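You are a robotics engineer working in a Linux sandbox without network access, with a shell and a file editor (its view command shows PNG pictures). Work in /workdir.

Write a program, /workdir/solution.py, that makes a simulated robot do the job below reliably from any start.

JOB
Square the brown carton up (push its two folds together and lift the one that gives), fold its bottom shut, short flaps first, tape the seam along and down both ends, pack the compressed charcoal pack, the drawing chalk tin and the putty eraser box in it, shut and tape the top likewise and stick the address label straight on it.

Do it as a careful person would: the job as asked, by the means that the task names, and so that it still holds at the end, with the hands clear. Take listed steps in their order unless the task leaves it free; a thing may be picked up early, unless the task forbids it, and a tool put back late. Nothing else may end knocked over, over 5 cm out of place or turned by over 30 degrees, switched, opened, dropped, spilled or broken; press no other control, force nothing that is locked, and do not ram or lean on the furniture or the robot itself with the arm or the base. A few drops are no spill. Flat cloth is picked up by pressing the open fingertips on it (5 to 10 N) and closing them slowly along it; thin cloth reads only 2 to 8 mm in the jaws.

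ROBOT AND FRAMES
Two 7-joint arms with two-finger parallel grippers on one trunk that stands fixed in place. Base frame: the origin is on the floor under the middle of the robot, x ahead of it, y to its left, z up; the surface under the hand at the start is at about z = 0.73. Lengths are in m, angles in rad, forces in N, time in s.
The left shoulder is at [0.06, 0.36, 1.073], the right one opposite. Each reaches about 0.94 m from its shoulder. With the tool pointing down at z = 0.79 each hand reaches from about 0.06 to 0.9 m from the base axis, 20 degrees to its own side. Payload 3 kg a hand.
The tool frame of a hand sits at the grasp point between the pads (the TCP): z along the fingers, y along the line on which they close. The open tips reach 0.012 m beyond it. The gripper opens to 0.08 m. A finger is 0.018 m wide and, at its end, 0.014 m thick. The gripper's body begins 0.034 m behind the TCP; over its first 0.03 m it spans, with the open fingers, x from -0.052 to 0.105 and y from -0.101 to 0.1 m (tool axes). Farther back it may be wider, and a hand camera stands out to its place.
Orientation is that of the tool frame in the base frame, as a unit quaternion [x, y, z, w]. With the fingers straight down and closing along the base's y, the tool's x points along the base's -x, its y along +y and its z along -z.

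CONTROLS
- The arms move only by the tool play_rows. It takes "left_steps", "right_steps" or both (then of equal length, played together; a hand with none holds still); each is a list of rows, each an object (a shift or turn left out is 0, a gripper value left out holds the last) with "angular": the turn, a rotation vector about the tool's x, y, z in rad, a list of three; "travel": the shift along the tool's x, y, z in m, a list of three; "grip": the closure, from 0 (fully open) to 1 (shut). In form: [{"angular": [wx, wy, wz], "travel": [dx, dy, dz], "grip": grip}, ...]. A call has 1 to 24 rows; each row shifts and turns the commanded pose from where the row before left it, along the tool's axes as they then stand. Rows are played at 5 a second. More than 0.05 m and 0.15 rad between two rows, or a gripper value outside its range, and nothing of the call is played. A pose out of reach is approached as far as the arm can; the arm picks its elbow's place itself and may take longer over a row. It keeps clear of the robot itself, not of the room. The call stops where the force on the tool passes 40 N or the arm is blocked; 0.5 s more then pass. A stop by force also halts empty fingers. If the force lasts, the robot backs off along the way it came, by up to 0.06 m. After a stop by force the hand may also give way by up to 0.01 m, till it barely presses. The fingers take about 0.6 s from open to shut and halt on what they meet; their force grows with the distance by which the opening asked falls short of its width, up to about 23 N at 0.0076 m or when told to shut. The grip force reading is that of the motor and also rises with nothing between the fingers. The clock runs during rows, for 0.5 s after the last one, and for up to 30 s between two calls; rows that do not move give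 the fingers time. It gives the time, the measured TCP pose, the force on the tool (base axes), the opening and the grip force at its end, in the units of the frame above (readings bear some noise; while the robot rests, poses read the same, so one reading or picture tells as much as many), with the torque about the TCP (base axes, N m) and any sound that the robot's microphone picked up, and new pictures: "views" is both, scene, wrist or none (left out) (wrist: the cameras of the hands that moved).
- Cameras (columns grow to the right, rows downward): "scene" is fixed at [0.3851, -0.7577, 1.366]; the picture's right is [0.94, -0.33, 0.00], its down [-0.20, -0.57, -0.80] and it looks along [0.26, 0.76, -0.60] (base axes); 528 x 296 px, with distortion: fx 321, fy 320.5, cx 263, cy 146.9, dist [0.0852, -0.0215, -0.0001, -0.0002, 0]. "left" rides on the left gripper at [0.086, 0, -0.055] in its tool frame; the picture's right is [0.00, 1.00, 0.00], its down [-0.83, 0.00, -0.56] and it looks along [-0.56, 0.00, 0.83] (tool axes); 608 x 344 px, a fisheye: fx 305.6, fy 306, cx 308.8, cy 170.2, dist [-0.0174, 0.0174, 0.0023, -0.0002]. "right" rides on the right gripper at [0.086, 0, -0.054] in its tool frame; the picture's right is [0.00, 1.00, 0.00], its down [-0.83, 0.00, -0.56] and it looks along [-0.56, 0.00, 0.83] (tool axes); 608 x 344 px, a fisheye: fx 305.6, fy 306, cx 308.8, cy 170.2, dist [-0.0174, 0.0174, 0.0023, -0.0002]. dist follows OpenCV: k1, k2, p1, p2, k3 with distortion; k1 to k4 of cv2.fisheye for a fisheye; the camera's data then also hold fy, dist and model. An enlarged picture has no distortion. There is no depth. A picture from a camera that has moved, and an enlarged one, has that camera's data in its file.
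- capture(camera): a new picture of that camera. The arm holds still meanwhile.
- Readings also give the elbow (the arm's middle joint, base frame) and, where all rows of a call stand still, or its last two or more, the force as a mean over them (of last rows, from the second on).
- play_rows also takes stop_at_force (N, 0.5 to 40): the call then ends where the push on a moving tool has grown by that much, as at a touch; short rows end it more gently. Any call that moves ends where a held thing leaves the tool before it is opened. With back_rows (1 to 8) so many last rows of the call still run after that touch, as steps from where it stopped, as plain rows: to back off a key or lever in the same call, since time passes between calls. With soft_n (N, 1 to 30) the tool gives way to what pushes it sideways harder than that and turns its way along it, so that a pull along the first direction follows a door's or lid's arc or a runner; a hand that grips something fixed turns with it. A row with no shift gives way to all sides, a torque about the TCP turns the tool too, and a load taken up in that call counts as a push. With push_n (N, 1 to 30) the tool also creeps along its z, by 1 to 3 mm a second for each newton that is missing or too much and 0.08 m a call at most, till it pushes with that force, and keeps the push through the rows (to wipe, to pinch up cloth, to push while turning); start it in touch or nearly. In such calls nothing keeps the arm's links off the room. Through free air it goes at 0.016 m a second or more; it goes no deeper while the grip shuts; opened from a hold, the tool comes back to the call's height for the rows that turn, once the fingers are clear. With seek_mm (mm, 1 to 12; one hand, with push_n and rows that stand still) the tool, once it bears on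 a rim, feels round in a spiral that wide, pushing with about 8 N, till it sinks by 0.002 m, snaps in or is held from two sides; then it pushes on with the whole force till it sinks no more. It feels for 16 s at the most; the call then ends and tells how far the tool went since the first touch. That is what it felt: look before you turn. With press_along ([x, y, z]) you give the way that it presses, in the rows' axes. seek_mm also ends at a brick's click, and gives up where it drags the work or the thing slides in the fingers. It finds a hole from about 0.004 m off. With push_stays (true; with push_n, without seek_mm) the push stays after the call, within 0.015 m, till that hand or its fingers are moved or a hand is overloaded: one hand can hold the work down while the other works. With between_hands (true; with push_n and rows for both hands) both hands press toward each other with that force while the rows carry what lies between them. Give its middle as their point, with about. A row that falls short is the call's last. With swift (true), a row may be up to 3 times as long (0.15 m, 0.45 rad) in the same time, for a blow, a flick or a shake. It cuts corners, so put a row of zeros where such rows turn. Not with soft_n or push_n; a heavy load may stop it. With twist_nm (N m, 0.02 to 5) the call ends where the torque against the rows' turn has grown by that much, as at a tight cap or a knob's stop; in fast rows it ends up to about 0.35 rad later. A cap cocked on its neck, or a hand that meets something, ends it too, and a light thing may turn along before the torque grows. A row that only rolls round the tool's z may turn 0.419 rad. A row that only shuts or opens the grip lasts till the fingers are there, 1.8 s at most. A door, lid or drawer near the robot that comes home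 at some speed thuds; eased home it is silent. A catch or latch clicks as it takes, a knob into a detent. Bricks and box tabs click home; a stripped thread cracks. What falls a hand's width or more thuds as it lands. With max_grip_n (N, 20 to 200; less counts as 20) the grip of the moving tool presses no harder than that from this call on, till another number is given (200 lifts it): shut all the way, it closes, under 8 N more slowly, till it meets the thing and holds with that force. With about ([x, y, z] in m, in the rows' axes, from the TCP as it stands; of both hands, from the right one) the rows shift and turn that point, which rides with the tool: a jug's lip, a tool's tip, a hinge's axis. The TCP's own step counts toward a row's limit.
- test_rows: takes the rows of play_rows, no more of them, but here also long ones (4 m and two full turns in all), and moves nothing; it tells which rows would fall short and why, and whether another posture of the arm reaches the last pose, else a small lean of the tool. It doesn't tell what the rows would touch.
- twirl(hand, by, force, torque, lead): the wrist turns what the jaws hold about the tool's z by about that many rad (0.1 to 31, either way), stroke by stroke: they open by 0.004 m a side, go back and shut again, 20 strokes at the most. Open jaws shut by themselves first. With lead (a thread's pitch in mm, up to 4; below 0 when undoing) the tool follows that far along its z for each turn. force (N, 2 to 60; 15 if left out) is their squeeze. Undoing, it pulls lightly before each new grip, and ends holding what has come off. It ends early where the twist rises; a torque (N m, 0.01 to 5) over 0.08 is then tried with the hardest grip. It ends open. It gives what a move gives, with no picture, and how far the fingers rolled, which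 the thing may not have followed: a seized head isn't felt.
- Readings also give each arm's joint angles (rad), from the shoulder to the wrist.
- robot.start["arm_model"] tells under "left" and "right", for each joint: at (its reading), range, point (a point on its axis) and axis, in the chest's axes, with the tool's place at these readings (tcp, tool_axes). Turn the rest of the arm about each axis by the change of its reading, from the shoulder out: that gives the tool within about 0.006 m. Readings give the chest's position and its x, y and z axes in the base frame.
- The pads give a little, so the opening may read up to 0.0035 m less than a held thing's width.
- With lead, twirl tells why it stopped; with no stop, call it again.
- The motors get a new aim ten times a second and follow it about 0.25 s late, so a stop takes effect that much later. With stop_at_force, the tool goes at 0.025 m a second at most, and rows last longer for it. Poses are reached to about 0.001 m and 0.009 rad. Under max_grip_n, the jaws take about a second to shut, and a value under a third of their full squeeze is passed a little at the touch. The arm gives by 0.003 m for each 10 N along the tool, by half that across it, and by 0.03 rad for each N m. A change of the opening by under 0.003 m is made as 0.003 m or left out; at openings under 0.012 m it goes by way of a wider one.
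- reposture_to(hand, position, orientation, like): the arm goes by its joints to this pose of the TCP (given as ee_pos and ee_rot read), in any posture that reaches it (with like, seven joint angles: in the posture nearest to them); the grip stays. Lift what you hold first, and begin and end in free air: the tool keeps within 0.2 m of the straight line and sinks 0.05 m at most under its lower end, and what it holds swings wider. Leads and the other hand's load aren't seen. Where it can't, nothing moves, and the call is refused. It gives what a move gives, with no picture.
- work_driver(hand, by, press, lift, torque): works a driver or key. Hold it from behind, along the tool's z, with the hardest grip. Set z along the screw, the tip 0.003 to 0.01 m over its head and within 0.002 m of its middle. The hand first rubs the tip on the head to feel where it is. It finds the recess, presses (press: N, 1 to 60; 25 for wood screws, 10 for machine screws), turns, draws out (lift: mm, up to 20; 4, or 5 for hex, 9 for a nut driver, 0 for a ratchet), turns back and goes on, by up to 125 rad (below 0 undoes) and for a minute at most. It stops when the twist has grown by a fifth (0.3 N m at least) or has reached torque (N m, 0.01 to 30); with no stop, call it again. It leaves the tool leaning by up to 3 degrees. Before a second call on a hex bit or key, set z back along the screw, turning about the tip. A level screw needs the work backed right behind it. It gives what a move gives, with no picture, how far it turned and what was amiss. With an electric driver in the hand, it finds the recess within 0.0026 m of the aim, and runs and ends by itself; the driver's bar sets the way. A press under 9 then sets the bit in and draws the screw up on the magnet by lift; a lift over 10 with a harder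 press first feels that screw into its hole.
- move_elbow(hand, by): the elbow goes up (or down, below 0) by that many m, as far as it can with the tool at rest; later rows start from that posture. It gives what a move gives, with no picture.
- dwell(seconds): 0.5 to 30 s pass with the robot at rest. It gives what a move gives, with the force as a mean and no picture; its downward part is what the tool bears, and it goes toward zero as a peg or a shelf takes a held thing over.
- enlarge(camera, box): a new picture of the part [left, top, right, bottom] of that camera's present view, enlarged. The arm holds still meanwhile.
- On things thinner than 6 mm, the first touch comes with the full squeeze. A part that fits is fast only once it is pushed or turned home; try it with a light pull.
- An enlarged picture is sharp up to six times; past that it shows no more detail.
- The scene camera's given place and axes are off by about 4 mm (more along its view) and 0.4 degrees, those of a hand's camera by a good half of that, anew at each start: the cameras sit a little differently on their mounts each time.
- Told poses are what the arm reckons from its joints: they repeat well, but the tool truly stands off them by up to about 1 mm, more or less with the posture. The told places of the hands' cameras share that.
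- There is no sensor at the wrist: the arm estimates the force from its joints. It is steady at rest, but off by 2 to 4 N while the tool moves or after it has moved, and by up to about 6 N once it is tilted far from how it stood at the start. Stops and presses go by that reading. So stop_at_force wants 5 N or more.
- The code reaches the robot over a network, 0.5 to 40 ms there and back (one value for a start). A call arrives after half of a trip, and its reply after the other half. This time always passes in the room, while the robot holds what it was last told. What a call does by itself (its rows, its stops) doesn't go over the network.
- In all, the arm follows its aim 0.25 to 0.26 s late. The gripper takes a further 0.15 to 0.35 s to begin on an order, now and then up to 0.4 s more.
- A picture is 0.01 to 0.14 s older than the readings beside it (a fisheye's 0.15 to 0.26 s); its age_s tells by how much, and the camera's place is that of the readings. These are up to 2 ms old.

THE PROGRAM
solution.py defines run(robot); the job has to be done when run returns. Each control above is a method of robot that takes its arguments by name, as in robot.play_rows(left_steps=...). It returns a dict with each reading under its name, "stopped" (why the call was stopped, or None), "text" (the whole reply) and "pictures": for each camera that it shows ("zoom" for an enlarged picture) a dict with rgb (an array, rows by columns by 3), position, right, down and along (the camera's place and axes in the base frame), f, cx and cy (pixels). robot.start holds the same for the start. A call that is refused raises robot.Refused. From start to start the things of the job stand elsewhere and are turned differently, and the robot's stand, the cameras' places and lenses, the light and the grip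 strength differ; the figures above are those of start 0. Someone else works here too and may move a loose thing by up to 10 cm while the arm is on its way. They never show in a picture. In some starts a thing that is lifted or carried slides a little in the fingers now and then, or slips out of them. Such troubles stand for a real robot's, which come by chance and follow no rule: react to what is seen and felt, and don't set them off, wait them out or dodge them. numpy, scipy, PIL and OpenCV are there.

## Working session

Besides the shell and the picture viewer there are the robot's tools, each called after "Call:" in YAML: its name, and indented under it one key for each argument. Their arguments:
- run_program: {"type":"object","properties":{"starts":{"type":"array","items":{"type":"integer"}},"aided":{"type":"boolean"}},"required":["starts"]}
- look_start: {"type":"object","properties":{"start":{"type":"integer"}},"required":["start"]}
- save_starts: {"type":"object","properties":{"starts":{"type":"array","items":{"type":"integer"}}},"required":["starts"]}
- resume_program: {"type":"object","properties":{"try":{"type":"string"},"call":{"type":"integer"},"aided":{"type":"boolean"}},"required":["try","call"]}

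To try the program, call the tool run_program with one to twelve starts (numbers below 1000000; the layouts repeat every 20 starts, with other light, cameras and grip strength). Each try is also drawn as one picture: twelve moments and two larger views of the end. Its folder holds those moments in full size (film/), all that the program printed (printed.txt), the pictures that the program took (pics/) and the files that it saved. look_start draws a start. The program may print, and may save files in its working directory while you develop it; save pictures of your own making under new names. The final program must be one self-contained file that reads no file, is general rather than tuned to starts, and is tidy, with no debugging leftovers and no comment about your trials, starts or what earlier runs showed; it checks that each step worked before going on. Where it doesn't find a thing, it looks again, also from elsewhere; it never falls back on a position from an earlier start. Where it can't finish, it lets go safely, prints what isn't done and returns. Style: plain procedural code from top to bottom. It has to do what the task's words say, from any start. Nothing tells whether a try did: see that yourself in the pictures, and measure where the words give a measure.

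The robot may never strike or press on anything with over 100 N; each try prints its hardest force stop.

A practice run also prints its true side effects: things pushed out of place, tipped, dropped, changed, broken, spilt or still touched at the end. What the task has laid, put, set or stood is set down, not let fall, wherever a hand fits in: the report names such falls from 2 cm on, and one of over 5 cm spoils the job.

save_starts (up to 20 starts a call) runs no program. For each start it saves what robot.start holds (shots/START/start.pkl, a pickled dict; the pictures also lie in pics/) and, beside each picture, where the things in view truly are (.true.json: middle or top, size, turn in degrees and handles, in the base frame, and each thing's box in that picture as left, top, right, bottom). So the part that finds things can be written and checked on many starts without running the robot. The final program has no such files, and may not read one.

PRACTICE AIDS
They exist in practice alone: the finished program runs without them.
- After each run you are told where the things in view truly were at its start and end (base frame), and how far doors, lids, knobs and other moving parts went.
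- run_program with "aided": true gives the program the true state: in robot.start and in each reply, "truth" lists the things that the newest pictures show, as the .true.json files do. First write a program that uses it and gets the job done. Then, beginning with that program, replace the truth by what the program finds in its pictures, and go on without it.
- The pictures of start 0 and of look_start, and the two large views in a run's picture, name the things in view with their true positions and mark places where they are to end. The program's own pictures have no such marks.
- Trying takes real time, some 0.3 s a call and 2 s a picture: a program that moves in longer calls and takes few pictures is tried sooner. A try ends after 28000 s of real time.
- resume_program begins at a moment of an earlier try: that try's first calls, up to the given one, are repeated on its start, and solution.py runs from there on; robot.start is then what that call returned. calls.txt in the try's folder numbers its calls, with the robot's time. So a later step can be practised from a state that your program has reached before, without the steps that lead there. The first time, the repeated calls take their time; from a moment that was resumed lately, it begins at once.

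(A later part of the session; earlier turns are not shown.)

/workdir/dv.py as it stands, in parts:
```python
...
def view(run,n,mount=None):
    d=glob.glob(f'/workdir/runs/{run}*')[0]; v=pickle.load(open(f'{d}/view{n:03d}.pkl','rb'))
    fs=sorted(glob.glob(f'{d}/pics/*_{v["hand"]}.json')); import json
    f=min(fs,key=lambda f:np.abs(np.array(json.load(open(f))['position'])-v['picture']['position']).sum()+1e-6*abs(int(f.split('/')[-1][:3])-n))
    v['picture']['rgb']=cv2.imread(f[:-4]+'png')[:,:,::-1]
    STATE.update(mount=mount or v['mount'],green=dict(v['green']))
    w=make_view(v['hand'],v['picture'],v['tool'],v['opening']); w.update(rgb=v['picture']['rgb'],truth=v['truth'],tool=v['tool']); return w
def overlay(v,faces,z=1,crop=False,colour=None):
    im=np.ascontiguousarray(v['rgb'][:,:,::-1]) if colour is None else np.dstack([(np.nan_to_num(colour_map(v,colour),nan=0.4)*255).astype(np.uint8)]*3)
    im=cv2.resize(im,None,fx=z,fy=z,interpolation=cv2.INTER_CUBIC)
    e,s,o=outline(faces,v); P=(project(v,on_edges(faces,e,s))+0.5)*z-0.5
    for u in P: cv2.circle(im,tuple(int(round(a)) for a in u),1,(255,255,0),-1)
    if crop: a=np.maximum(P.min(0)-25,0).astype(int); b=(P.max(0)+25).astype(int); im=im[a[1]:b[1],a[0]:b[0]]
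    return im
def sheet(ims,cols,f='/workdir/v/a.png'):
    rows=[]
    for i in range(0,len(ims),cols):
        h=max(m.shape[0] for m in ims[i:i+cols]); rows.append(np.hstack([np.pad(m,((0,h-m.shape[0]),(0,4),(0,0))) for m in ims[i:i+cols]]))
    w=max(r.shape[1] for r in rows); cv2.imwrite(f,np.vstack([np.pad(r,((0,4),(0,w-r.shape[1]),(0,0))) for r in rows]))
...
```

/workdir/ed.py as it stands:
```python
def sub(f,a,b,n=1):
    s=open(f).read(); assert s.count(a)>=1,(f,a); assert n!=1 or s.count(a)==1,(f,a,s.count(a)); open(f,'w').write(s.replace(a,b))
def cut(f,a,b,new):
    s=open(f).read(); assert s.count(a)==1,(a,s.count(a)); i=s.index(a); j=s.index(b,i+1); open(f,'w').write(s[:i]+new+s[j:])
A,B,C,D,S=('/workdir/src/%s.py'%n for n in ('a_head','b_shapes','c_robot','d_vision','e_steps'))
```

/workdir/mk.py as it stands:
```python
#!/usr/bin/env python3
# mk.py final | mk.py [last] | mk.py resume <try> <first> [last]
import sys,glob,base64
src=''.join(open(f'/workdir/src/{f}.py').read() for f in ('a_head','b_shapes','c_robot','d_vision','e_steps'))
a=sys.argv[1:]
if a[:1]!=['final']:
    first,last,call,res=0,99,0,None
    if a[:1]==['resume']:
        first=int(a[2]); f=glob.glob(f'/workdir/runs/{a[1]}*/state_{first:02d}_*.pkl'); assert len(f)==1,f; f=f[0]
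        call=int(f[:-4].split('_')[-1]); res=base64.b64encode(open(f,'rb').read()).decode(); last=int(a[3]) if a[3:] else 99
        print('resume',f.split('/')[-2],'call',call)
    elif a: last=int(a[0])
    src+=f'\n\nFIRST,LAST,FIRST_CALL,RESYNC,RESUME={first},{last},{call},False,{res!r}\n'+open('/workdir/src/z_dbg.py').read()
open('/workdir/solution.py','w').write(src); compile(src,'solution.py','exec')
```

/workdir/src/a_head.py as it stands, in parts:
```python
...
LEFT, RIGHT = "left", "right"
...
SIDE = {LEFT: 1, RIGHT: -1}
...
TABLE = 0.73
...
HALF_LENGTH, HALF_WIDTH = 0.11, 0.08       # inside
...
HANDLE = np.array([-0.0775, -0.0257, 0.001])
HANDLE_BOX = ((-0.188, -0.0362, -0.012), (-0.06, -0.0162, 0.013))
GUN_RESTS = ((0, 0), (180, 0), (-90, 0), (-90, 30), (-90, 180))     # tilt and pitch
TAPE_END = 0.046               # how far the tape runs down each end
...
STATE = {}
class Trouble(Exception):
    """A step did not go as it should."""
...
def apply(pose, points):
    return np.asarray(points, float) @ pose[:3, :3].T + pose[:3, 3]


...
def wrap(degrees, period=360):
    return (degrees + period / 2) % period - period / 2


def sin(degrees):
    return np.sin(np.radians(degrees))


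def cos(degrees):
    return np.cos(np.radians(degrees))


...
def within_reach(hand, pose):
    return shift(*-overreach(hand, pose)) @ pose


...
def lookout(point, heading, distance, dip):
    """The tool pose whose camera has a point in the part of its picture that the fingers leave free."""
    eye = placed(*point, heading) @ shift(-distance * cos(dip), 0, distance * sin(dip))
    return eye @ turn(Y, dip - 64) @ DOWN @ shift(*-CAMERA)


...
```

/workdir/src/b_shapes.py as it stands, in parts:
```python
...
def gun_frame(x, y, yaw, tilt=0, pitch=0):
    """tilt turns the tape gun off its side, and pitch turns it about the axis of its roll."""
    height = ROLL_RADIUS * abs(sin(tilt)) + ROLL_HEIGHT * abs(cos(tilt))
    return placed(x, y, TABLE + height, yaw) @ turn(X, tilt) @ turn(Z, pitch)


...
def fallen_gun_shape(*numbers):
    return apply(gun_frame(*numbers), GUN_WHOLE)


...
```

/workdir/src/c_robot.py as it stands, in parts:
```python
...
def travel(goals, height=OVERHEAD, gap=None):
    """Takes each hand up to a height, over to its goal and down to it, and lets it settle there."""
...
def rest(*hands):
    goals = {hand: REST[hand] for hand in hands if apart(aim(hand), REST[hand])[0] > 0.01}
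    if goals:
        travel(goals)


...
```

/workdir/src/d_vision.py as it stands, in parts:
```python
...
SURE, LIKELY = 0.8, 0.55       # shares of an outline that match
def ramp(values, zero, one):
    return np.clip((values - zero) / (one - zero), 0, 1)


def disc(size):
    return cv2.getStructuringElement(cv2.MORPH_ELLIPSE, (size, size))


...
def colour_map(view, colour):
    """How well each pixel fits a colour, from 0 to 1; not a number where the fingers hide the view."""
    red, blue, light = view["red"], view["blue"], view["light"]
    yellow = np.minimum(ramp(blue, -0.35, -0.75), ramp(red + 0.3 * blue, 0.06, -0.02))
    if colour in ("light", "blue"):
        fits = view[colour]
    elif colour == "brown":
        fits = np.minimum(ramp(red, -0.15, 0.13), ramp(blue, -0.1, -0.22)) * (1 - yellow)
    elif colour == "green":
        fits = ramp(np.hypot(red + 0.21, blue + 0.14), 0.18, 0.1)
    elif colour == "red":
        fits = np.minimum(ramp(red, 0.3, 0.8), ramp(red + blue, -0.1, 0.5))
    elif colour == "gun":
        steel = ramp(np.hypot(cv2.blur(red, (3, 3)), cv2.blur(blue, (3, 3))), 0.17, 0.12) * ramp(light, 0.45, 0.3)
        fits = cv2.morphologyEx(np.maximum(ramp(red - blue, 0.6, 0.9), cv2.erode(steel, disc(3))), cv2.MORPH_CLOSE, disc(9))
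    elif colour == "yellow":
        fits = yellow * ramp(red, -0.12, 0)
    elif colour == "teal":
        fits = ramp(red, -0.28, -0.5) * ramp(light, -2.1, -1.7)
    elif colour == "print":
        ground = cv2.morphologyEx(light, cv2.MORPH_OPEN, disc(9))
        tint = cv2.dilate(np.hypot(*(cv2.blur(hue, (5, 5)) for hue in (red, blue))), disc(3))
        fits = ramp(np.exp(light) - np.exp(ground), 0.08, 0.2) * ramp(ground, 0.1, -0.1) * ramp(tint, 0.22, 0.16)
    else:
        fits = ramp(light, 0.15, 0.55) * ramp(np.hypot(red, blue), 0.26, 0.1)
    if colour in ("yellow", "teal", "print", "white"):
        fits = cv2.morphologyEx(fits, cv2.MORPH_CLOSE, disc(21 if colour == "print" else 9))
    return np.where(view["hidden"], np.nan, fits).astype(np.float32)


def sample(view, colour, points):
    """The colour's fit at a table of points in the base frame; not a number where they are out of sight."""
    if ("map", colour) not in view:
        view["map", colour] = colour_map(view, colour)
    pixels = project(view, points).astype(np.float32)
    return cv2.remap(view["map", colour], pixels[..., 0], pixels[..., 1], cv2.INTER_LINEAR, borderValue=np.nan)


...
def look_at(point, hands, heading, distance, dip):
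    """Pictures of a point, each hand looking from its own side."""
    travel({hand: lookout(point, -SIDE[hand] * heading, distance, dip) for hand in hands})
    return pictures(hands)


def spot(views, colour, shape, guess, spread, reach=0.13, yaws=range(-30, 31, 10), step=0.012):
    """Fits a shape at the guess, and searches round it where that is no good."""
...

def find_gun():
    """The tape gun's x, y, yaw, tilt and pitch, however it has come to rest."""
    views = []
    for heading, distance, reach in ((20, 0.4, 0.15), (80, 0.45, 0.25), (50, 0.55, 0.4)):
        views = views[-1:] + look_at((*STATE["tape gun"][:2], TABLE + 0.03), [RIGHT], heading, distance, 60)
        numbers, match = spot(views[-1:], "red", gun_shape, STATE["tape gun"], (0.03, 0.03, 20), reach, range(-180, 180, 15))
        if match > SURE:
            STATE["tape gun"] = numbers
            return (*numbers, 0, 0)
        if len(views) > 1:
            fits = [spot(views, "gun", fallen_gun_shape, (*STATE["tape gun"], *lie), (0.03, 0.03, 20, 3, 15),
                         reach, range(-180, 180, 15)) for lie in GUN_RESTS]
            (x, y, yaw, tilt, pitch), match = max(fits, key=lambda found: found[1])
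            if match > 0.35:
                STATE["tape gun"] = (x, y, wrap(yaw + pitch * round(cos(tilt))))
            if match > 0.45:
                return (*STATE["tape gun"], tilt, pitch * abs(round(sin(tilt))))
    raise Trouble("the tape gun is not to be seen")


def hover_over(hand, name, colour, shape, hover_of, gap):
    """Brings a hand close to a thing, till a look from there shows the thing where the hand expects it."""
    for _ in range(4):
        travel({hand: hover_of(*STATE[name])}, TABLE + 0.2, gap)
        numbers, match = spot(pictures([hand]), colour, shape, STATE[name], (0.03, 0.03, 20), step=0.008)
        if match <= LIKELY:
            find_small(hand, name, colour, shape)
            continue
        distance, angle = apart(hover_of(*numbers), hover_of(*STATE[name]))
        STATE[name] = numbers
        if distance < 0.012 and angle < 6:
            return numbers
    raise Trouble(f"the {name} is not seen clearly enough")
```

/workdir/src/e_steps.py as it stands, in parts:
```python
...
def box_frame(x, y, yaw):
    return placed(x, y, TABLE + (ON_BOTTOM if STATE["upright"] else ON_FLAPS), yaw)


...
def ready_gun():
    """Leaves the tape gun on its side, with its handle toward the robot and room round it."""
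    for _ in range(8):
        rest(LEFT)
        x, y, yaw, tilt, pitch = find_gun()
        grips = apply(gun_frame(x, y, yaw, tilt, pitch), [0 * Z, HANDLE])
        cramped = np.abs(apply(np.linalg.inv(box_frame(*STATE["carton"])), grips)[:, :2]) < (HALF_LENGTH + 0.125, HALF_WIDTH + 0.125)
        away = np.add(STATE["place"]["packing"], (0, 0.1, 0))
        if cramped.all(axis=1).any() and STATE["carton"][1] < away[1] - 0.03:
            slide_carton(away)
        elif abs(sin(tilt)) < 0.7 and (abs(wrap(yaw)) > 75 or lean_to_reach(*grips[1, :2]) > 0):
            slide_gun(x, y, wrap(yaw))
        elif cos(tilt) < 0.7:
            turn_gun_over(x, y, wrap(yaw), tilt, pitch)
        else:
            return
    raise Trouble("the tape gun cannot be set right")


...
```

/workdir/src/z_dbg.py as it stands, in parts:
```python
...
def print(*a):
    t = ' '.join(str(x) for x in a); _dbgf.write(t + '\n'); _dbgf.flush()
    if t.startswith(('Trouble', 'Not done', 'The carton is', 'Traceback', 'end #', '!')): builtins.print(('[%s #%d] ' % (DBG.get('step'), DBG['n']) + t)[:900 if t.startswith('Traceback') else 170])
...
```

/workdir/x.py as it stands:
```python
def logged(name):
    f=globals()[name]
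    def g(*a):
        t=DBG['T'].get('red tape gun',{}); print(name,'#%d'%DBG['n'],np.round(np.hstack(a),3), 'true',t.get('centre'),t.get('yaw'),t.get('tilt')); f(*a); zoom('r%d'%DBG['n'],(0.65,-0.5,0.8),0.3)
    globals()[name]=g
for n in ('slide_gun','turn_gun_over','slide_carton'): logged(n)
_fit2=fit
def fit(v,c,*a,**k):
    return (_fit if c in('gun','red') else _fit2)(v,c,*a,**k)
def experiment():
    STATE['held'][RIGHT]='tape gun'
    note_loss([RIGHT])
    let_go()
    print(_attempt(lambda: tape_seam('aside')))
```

View /workdir/v/a.png

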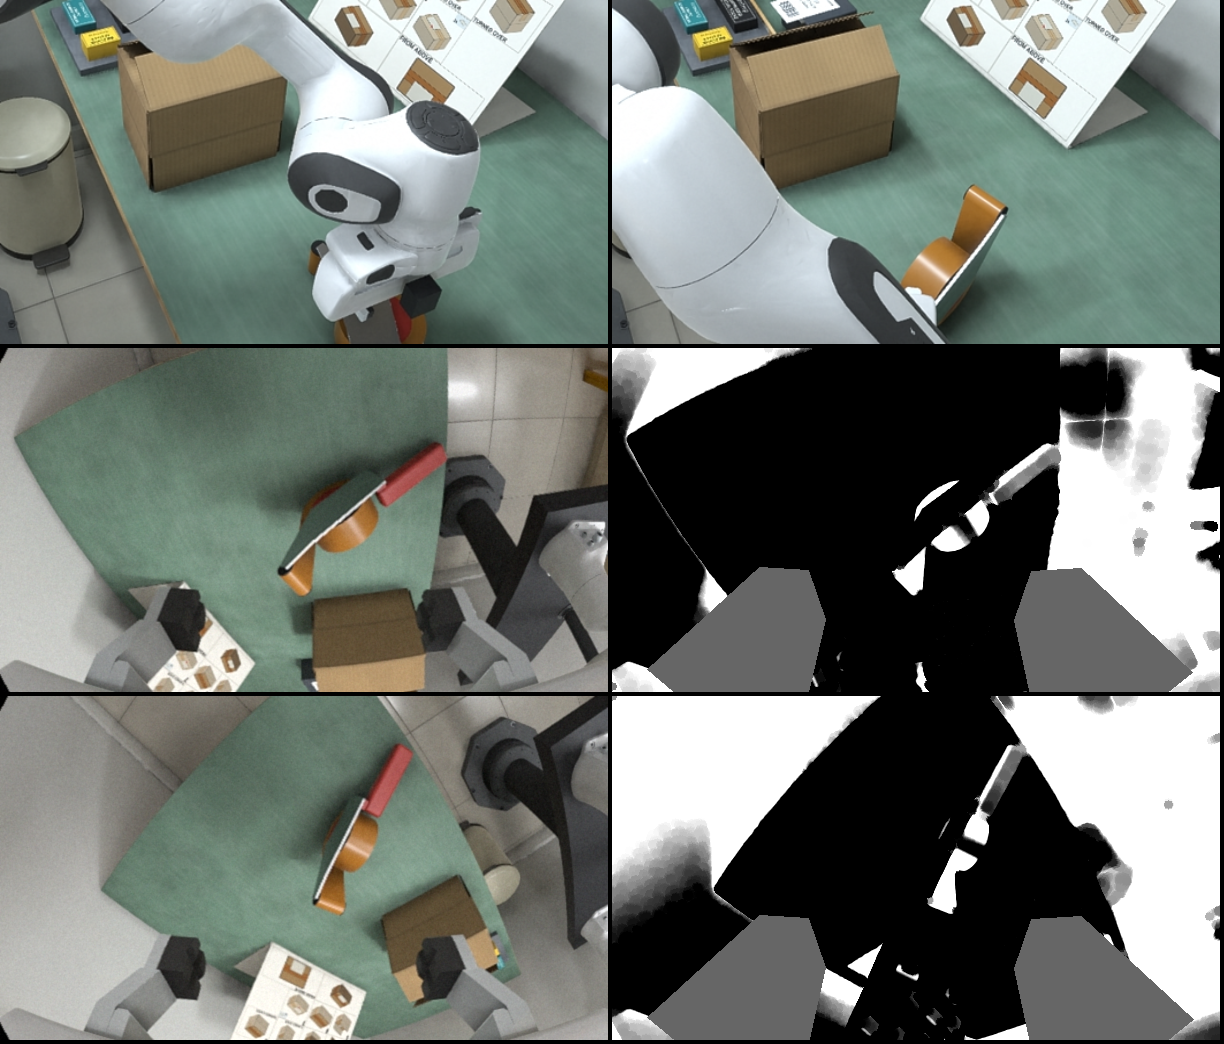

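```bash
cd /workdir; cat > p.py <<'EOF'
from ed import *
cut(D,'''    elif colour == "gun":''','''    elif colour == "yellow":''','''    elif colour == "gun":
        bright = np.fmax(ramp(red - blue, 0.6, 0.9), colour_map(view, "red"))
        steel = ramp(np.hypot(cv2.blur(red, (3, 3)), cv2.blur(blue, (3, 3))), 0.17, 0.12) * ramp(light, 0.45, 0.3)
        fits = np.maximum(bright, cv2.erode(steel, disc(3)) * cv2.dilate(bright, disc(61)))
''')
sub(D,'''    if colour in ("yellow", "teal", "print", "white"):
        fits = cv2.morphologyEx(fits, cv2.MORPH_CLOSE, disc(21 if colour == "print" else 9))''','''    if colour in ("yellow", "teal", "print", "white", "gun"):
        fits = cv2.morphologyEx(fits, cv2.MORPH_CLOSE, disc({"print": 21, "gun": 15}.get(colour, 9)))''')
sub(A,'((0, 0), (180, 0), (-90, 0), (-90, 30), (-90, 180))','((0, 0), (180, 0), (-90, -20), (-90, 10), (-90, 45), (-90, 180))')
cut(D,'def find_gun():','def hover_over','''def fit_fallen_gun(views, rest, reach):
    """A pose of the tape gun near one of its rests, and how well it matches; not at all if its handle is not red."""
    numbers, match = spot(views, "gun", fallen_gun_shape, (*STATE["tape gun"], *rest), (0.03, 0.03, 20, 3, 15),
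                          reach, range(-180, 180, 15))
    handle = apply(gun_frame(*numbers), [[HANDLE - back * X for back in np.arange(0.01, 0.1, 0.005)]])
    return numbers, match * (np.mean(np.fmax.reduce([sample(view, "red", handle) for view in views]) > 0.5) > 0.6)


def find_gun():
    """The tape gun's x, y, yaw, tilt and pitch, however it has come to rest."""
    views = []
    for heading, distance, reach in ((20, 0.4, 0.15), (70, 0.42, 0.25), (0, 0.5, 0.3), (50, 0.55, 0.4)):
        views = views[-1:] + look_at((*STATE["tape gun"][:2], TABLE + 0.03), [RIGHT], heading, distance, 60)
        numbers, match = spot(views[-1:], "red", gun_shape, STATE["tape gun"], (0.03, 0.03, 20), reach, range(-180, 180, 15))
        if match > SURE:
            STATE["tape gun"] = numbers
            return (*numbers, 0, 0)
        if len(views) > 1:
            (x, y, yaw, tilt, pitch), match = max((fit_fallen_gun(views, rest, reach) for rest in GUN_RESTS), key=lambda found: found[1])
            if match > 0.2:
                STATE["tape gun"] = (x, y, wrap(yaw + pitch * round(cos(tilt))))
            if match > 0.4:
                return (*STATE["tape gun"], tilt, pitch * abs(round(sin(tilt))))
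    raise Trouble("the tape gun is not to be seen")


''')
sub(D,'''    travel({hand: lookout(point, -SIDE[hand] * heading, distance, dip) for hand in hands})''','''    travel({hand: within_reach(hand, lookout(point, -SIDE[hand] * heading, distance, dip)) for hand in hands})''')
sub(S,'''        cramped = np.abs(apply(np.linalg.inv(box_frame(*STATE["carton"])), grips)[:, :2]) < (HALF_LENGTH + 0.125, HALF_WIDTH + 0.125)
''','')
sub(S,'''cramped.all(axis=1).any() and STATE''','''grips[:, 1].max() > STATE["carton"][1] - HALF_WIDTH - 0.125 and STATE''')
EOF
python3 p.py; cat > t16.py <<'EOF'
exec(open('dv.py').read())
import sys
ims=[]
for run,ns,g in (('075_start7',(135,137),(0.75,-0.4,0)),('071_start11',(117,119),(0.75,-0.45,0)),('080',(199,201),(0.78,-0.33,0)),('081',(199,201),(0.78,-0.33,0)),('081',(201,203),(0.78,-0.33,0)),('082',(210,212),(0.65,-0.67,0)),('082',(223,225),(0.65,-0.67,0)),('082',(225,227),(0.65,-0.67,0))):
    V=[view(run,n) for n in ns]; t=[v['truth'].get('red tape gun') for v in V]; t=[a for a in t if a]
    t0=time.time(); STATE['tape gun']=g
    fits=[fit_fallen_gun(V,r,0.25) for r in GUN_RESTS]
    n,q=max(fits,key=lambda f:f[1]); print(run,n.round(3),round(q,2),np.round([f[1] for f in fits],2),t and (t[0]['centre'],t[0]['yaw'],t[0]['tilt']),round(time.time()-t0))
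    ims+=[cv2.resize(overlay(v,fallen_gun_shape(*n),colour='gun'),None,fx=.6,fy=.6) for v in V]
sheet(ims[8:],4)
EOF
python3 t16.py
```

```text
075_start7 [  0.749  -0.396 170.045 -92.592  -3.547] 0.62 [0.17 0.   0.61 0.62 0.   0.38] [] 7
071_start11 [   0.795   -0.368 -167.116  -91.346   -6.861] 0.6 [0.   0.   0.6  0.53 0.   0.33] [] 7
080 [   0.793   -0.417 -104.163  179.998    0.879] 0.65 [0.   0.65 0.33 0.   0.   0.4 ] ([0.81, -0.384, 0.757], -106.0, 176) 7
081 [  0.895  -0.407 193.296 172.967  38.595] 0.52 [0.   0.52 0.33 0.   0.   0.  ] ([0.922, -0.43, 0.757], 155.0, 176) 7
081 [  0.896  -0.406 180.677 167.876  26.502] 0.55 [0.   0.55 0.46 0.   0.   0.28] ([0.922, -0.43, 0.757], 155.0, 176) 6
082 [  0.657  -0.665 138.213 177.431  69.055] 0.58 [0.24 0.58 0.   0.   0.   0.28] ([0.636, -0.696, 0.757], 69.0, 176) 7
082 [  0.612  -0.597  22.44  -90.108 -20.825] 0.58 [0.24 0.32 0.58 0.   0.   0.  ] ([0.579, -0.61, 0.779], 20.0, 90) 6
082 [  0.612  -0.6    20.842 -89.097 -22.142] 0.53 [0.   0.   0.53 0.   0.   0.  ] ([0.579, -0.61, 0.779], 20.0, 90) 6
```

View /workdir/v/a.png

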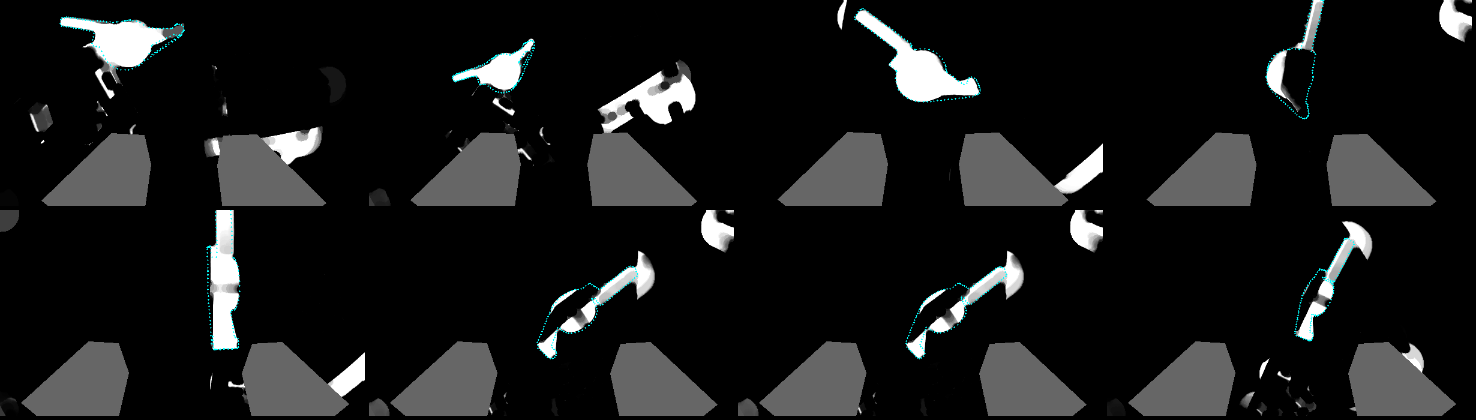

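```bash
cd /workdir; python3 mkx.py 077_start11 7 220 x.py
```

```text
(no output)
```

Call:
resume_program:
  try: "082_start11"
  call: 220
  aided: true

```text
start 11: the program ran to its end; ended at 573 s after 74 calls; force stops 0; side effects: none; picture: runs/083_start11/film.png
truly, at the start (base frame, m): brown carton middle [0.593, -0.155, 0.732], turned -90.0 degrees; compressed charcoal pack middle [0.589, 0.136, 0.76], turned -89.0 degrees; brown carton inside top [0.553, -0.155, 0.813], turned -90.0 degrees; drawing chalk tin middle [0.499, 0.151, 0.759], turned -89.0 degrees; putty eraser box middle [0.51, 0.036, 0.765], turned 1.0 degrees; address label middle [0.699, 0.033, 0.805], turned -86.0 degrees; brown carton back wall middle [0.593, -0.315, 0.741], turned to 178.0 degrees (shut 90.0, open 0.0); order board middle [0.544, 0.106, 0.746], turned -89.0 degrees; brown carton back top flap middle [0.679, -0.315, 0.741], turned to 0.0 degrees (shut 90.0, open 0.0); brown carton right wall middle [0.593, -0.345, 0.735], turned to 2.0 degrees (shut 90.0, open 0.0); brown carton right top flap middle [0.675, -0.345, 0.735], turned to -0.0 degrees (shut 90.0, open 0.0); brown carton back bottom flap middle [0.507, -0.315, 0.741], turned to 0.0 degrees (shut 90.0, open 0.0); brown carton right bottom flap middle [0.511, -0.345, 0.735], turned to -0.0 degrees (shut 90.0, open 0.0); label feeder middle [0.725, 0.035, 0.767], turned -86.0 degrees; red tape gun middle [0.661, -0.531, 0.759], turned 23.0 degrees; brown carton front top flap middle [0.679, -0.155, 0.732], turned to 0.0 degrees (shut 90.0, open 0.0)
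truly, at the end (base frame, m): brown carton middle [0.616, -0.321, 0.856], turned 0.0 degrees; compressed charcoal pack middle [0.589, 0.136, 0.76], turned -89.0 degrees; brown carton inside top [0.616, -0.239, 0.896], turned 0.0 degrees; drawing chalk tin middle [0.499, 0.151, 0.759], turned -89.0 degrees; putty eraser box middle [0.51, 0.036, 0.765], turned 1.0 degrees; address label middle [0.699, 0.033, 0.805], turned -86.0 degrees; brown carton left bottom flap middle [0.548, -0.24, 0.898], turned to 90.0 degrees (shut 90.0, open 0.0); brown carton front bottom flap middle [0.616, -0.28, 0.902], turned to 90.3 degrees (shut 90.0, open 0.0); brown carton back bottom flap middle [0.623, -0.198, 0.902], turned to 90.3 degrees (shut 90.0, open 0.0); brown carton left wall middle [0.508, -0.239, 0.856], turned to 87.6 degrees (shut 90.0, open 0.0); brown carton back wall middle [0.623, -0.157, 0.856], turned to 92.4 degrees (shut 90.0, open 0.0); brown carton right bottom flap middle [0.691, -0.237, 0.898], turned to 90.0 degrees (shut 90.0, open 0.0); brown carton left top flap middle [0.508, -0.239, 0.774], turned to -0.0 degrees (shut 90.0, open 0.0); brown carton front top flap middle [0.616, -0.32, 0.77], turned to 0.7 degrees (shut 90.0, open 0.0); brown carton back top flap middle [0.623, -0.158, 0.77], turned to 1.4 degrees (shut 90.0, open 0.0)
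truly, parts that move: brown carton back wall turns from 90 (shut) to 0 (open) degrees: 178 at the start, 92.3 to 178 on the way, 92.4 at the end; brown carton back top flap turns from 90 (shut) to 0 (open) degrees: 0 at the start, 0 to 1.4 on the way, 1.4 at the end; brown carton right wall turns from 90 (shut) to 0 (open) degrees: 2 at the start, 2 to 87.6 on the way, 87.6 at the end; brown carton right top flap turns from 90 (shut) to 0 (open) degrees: -0 at the start, -0.8 to -0 on the way, -0.7 at the end; brown carton back bottom flap turns from 90 (shut) to 0 (open) degrees: 0 at the start, 0 to 90.3 on the way, 90.3 at the end; brown carton right bottom flap turns from 90 (shut) to 0 (open) degrees: -0 at the start, -0 to 90 on the way, 90 at the end; brown carton front top flap turns from 90 (shut) to 0 (open) degrees: 0 at the start, 0 to 1.3 on the way, 0.7 at the end; brown carton left bottom flap turns from 90 (shut) to 0 (open) degrees: 89.7 at the start, 89.1 to 90.1 on the way, 90 at the end
  fit 224 brown stan q0.96 (0.594 -0.241 -1.0) [87 55 53 85 87] err 0.0 -0.2 0.0 bbf=53 fbf=53 lbf=89 lw=88 rbf=89
SHARES [np.float64(0.047619047619047616), np.float64(0.0)]
turn_gun_over #230 [  0.605  -0.599  23.623 -90.005 -21.418] true [0.573, -0.614, 0.779] 23.0 90
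   #240 zoom:1499 1.56 times; it has an f, cx and cy of its own
slide_carton #242 [ 0.62 -0.24  0.  ] true [0.596, -0.671, 0.759] -47.0 0
  fit 246 brown stan q0.89 (0.618 -0.239 -0.6) [88 55 53 86 87] err -0.5 0.1 0.4 bbf=53 fbf=53 lbf=89 lw=88 rbf=89
   #248 zoom:1499 1.56 times; it has an f, cx and cy of its own
SEATED 0.037823787756565384 0.0219
   #262 roll:1076 heard: rip
PRESS 0.118 5.4 0.022 23.9
   #263 roll:1076 heard: rip
   #269 roll:1076 heard: rip
   #271 roll:1076 heard: rip
   #275 roll:1076 heard: rip, rip, rip
   #276 roll:1076 heard: rip, rip
   #277 roll:1076 heard: rip
PRESS -0.118 6.6 0.0226 23.8
   #278 roll:1076 heard: rip
   #281 roll:1076 heard: snap
  fit 293 brown stan q0.97 (0.619 -0.240 0.0) [88 88 86 90 90] err -0.4 -0.6 0.0 bbf=90 fbf=90 lbf=90 lw=88 rbf=90
SHARES [np.float64(1.0), np.float64(1.0)]
True
end #294 t573 cpu 9
```

```bash
cd /workdir; python3 mk.py
```

```text
(no output)
```

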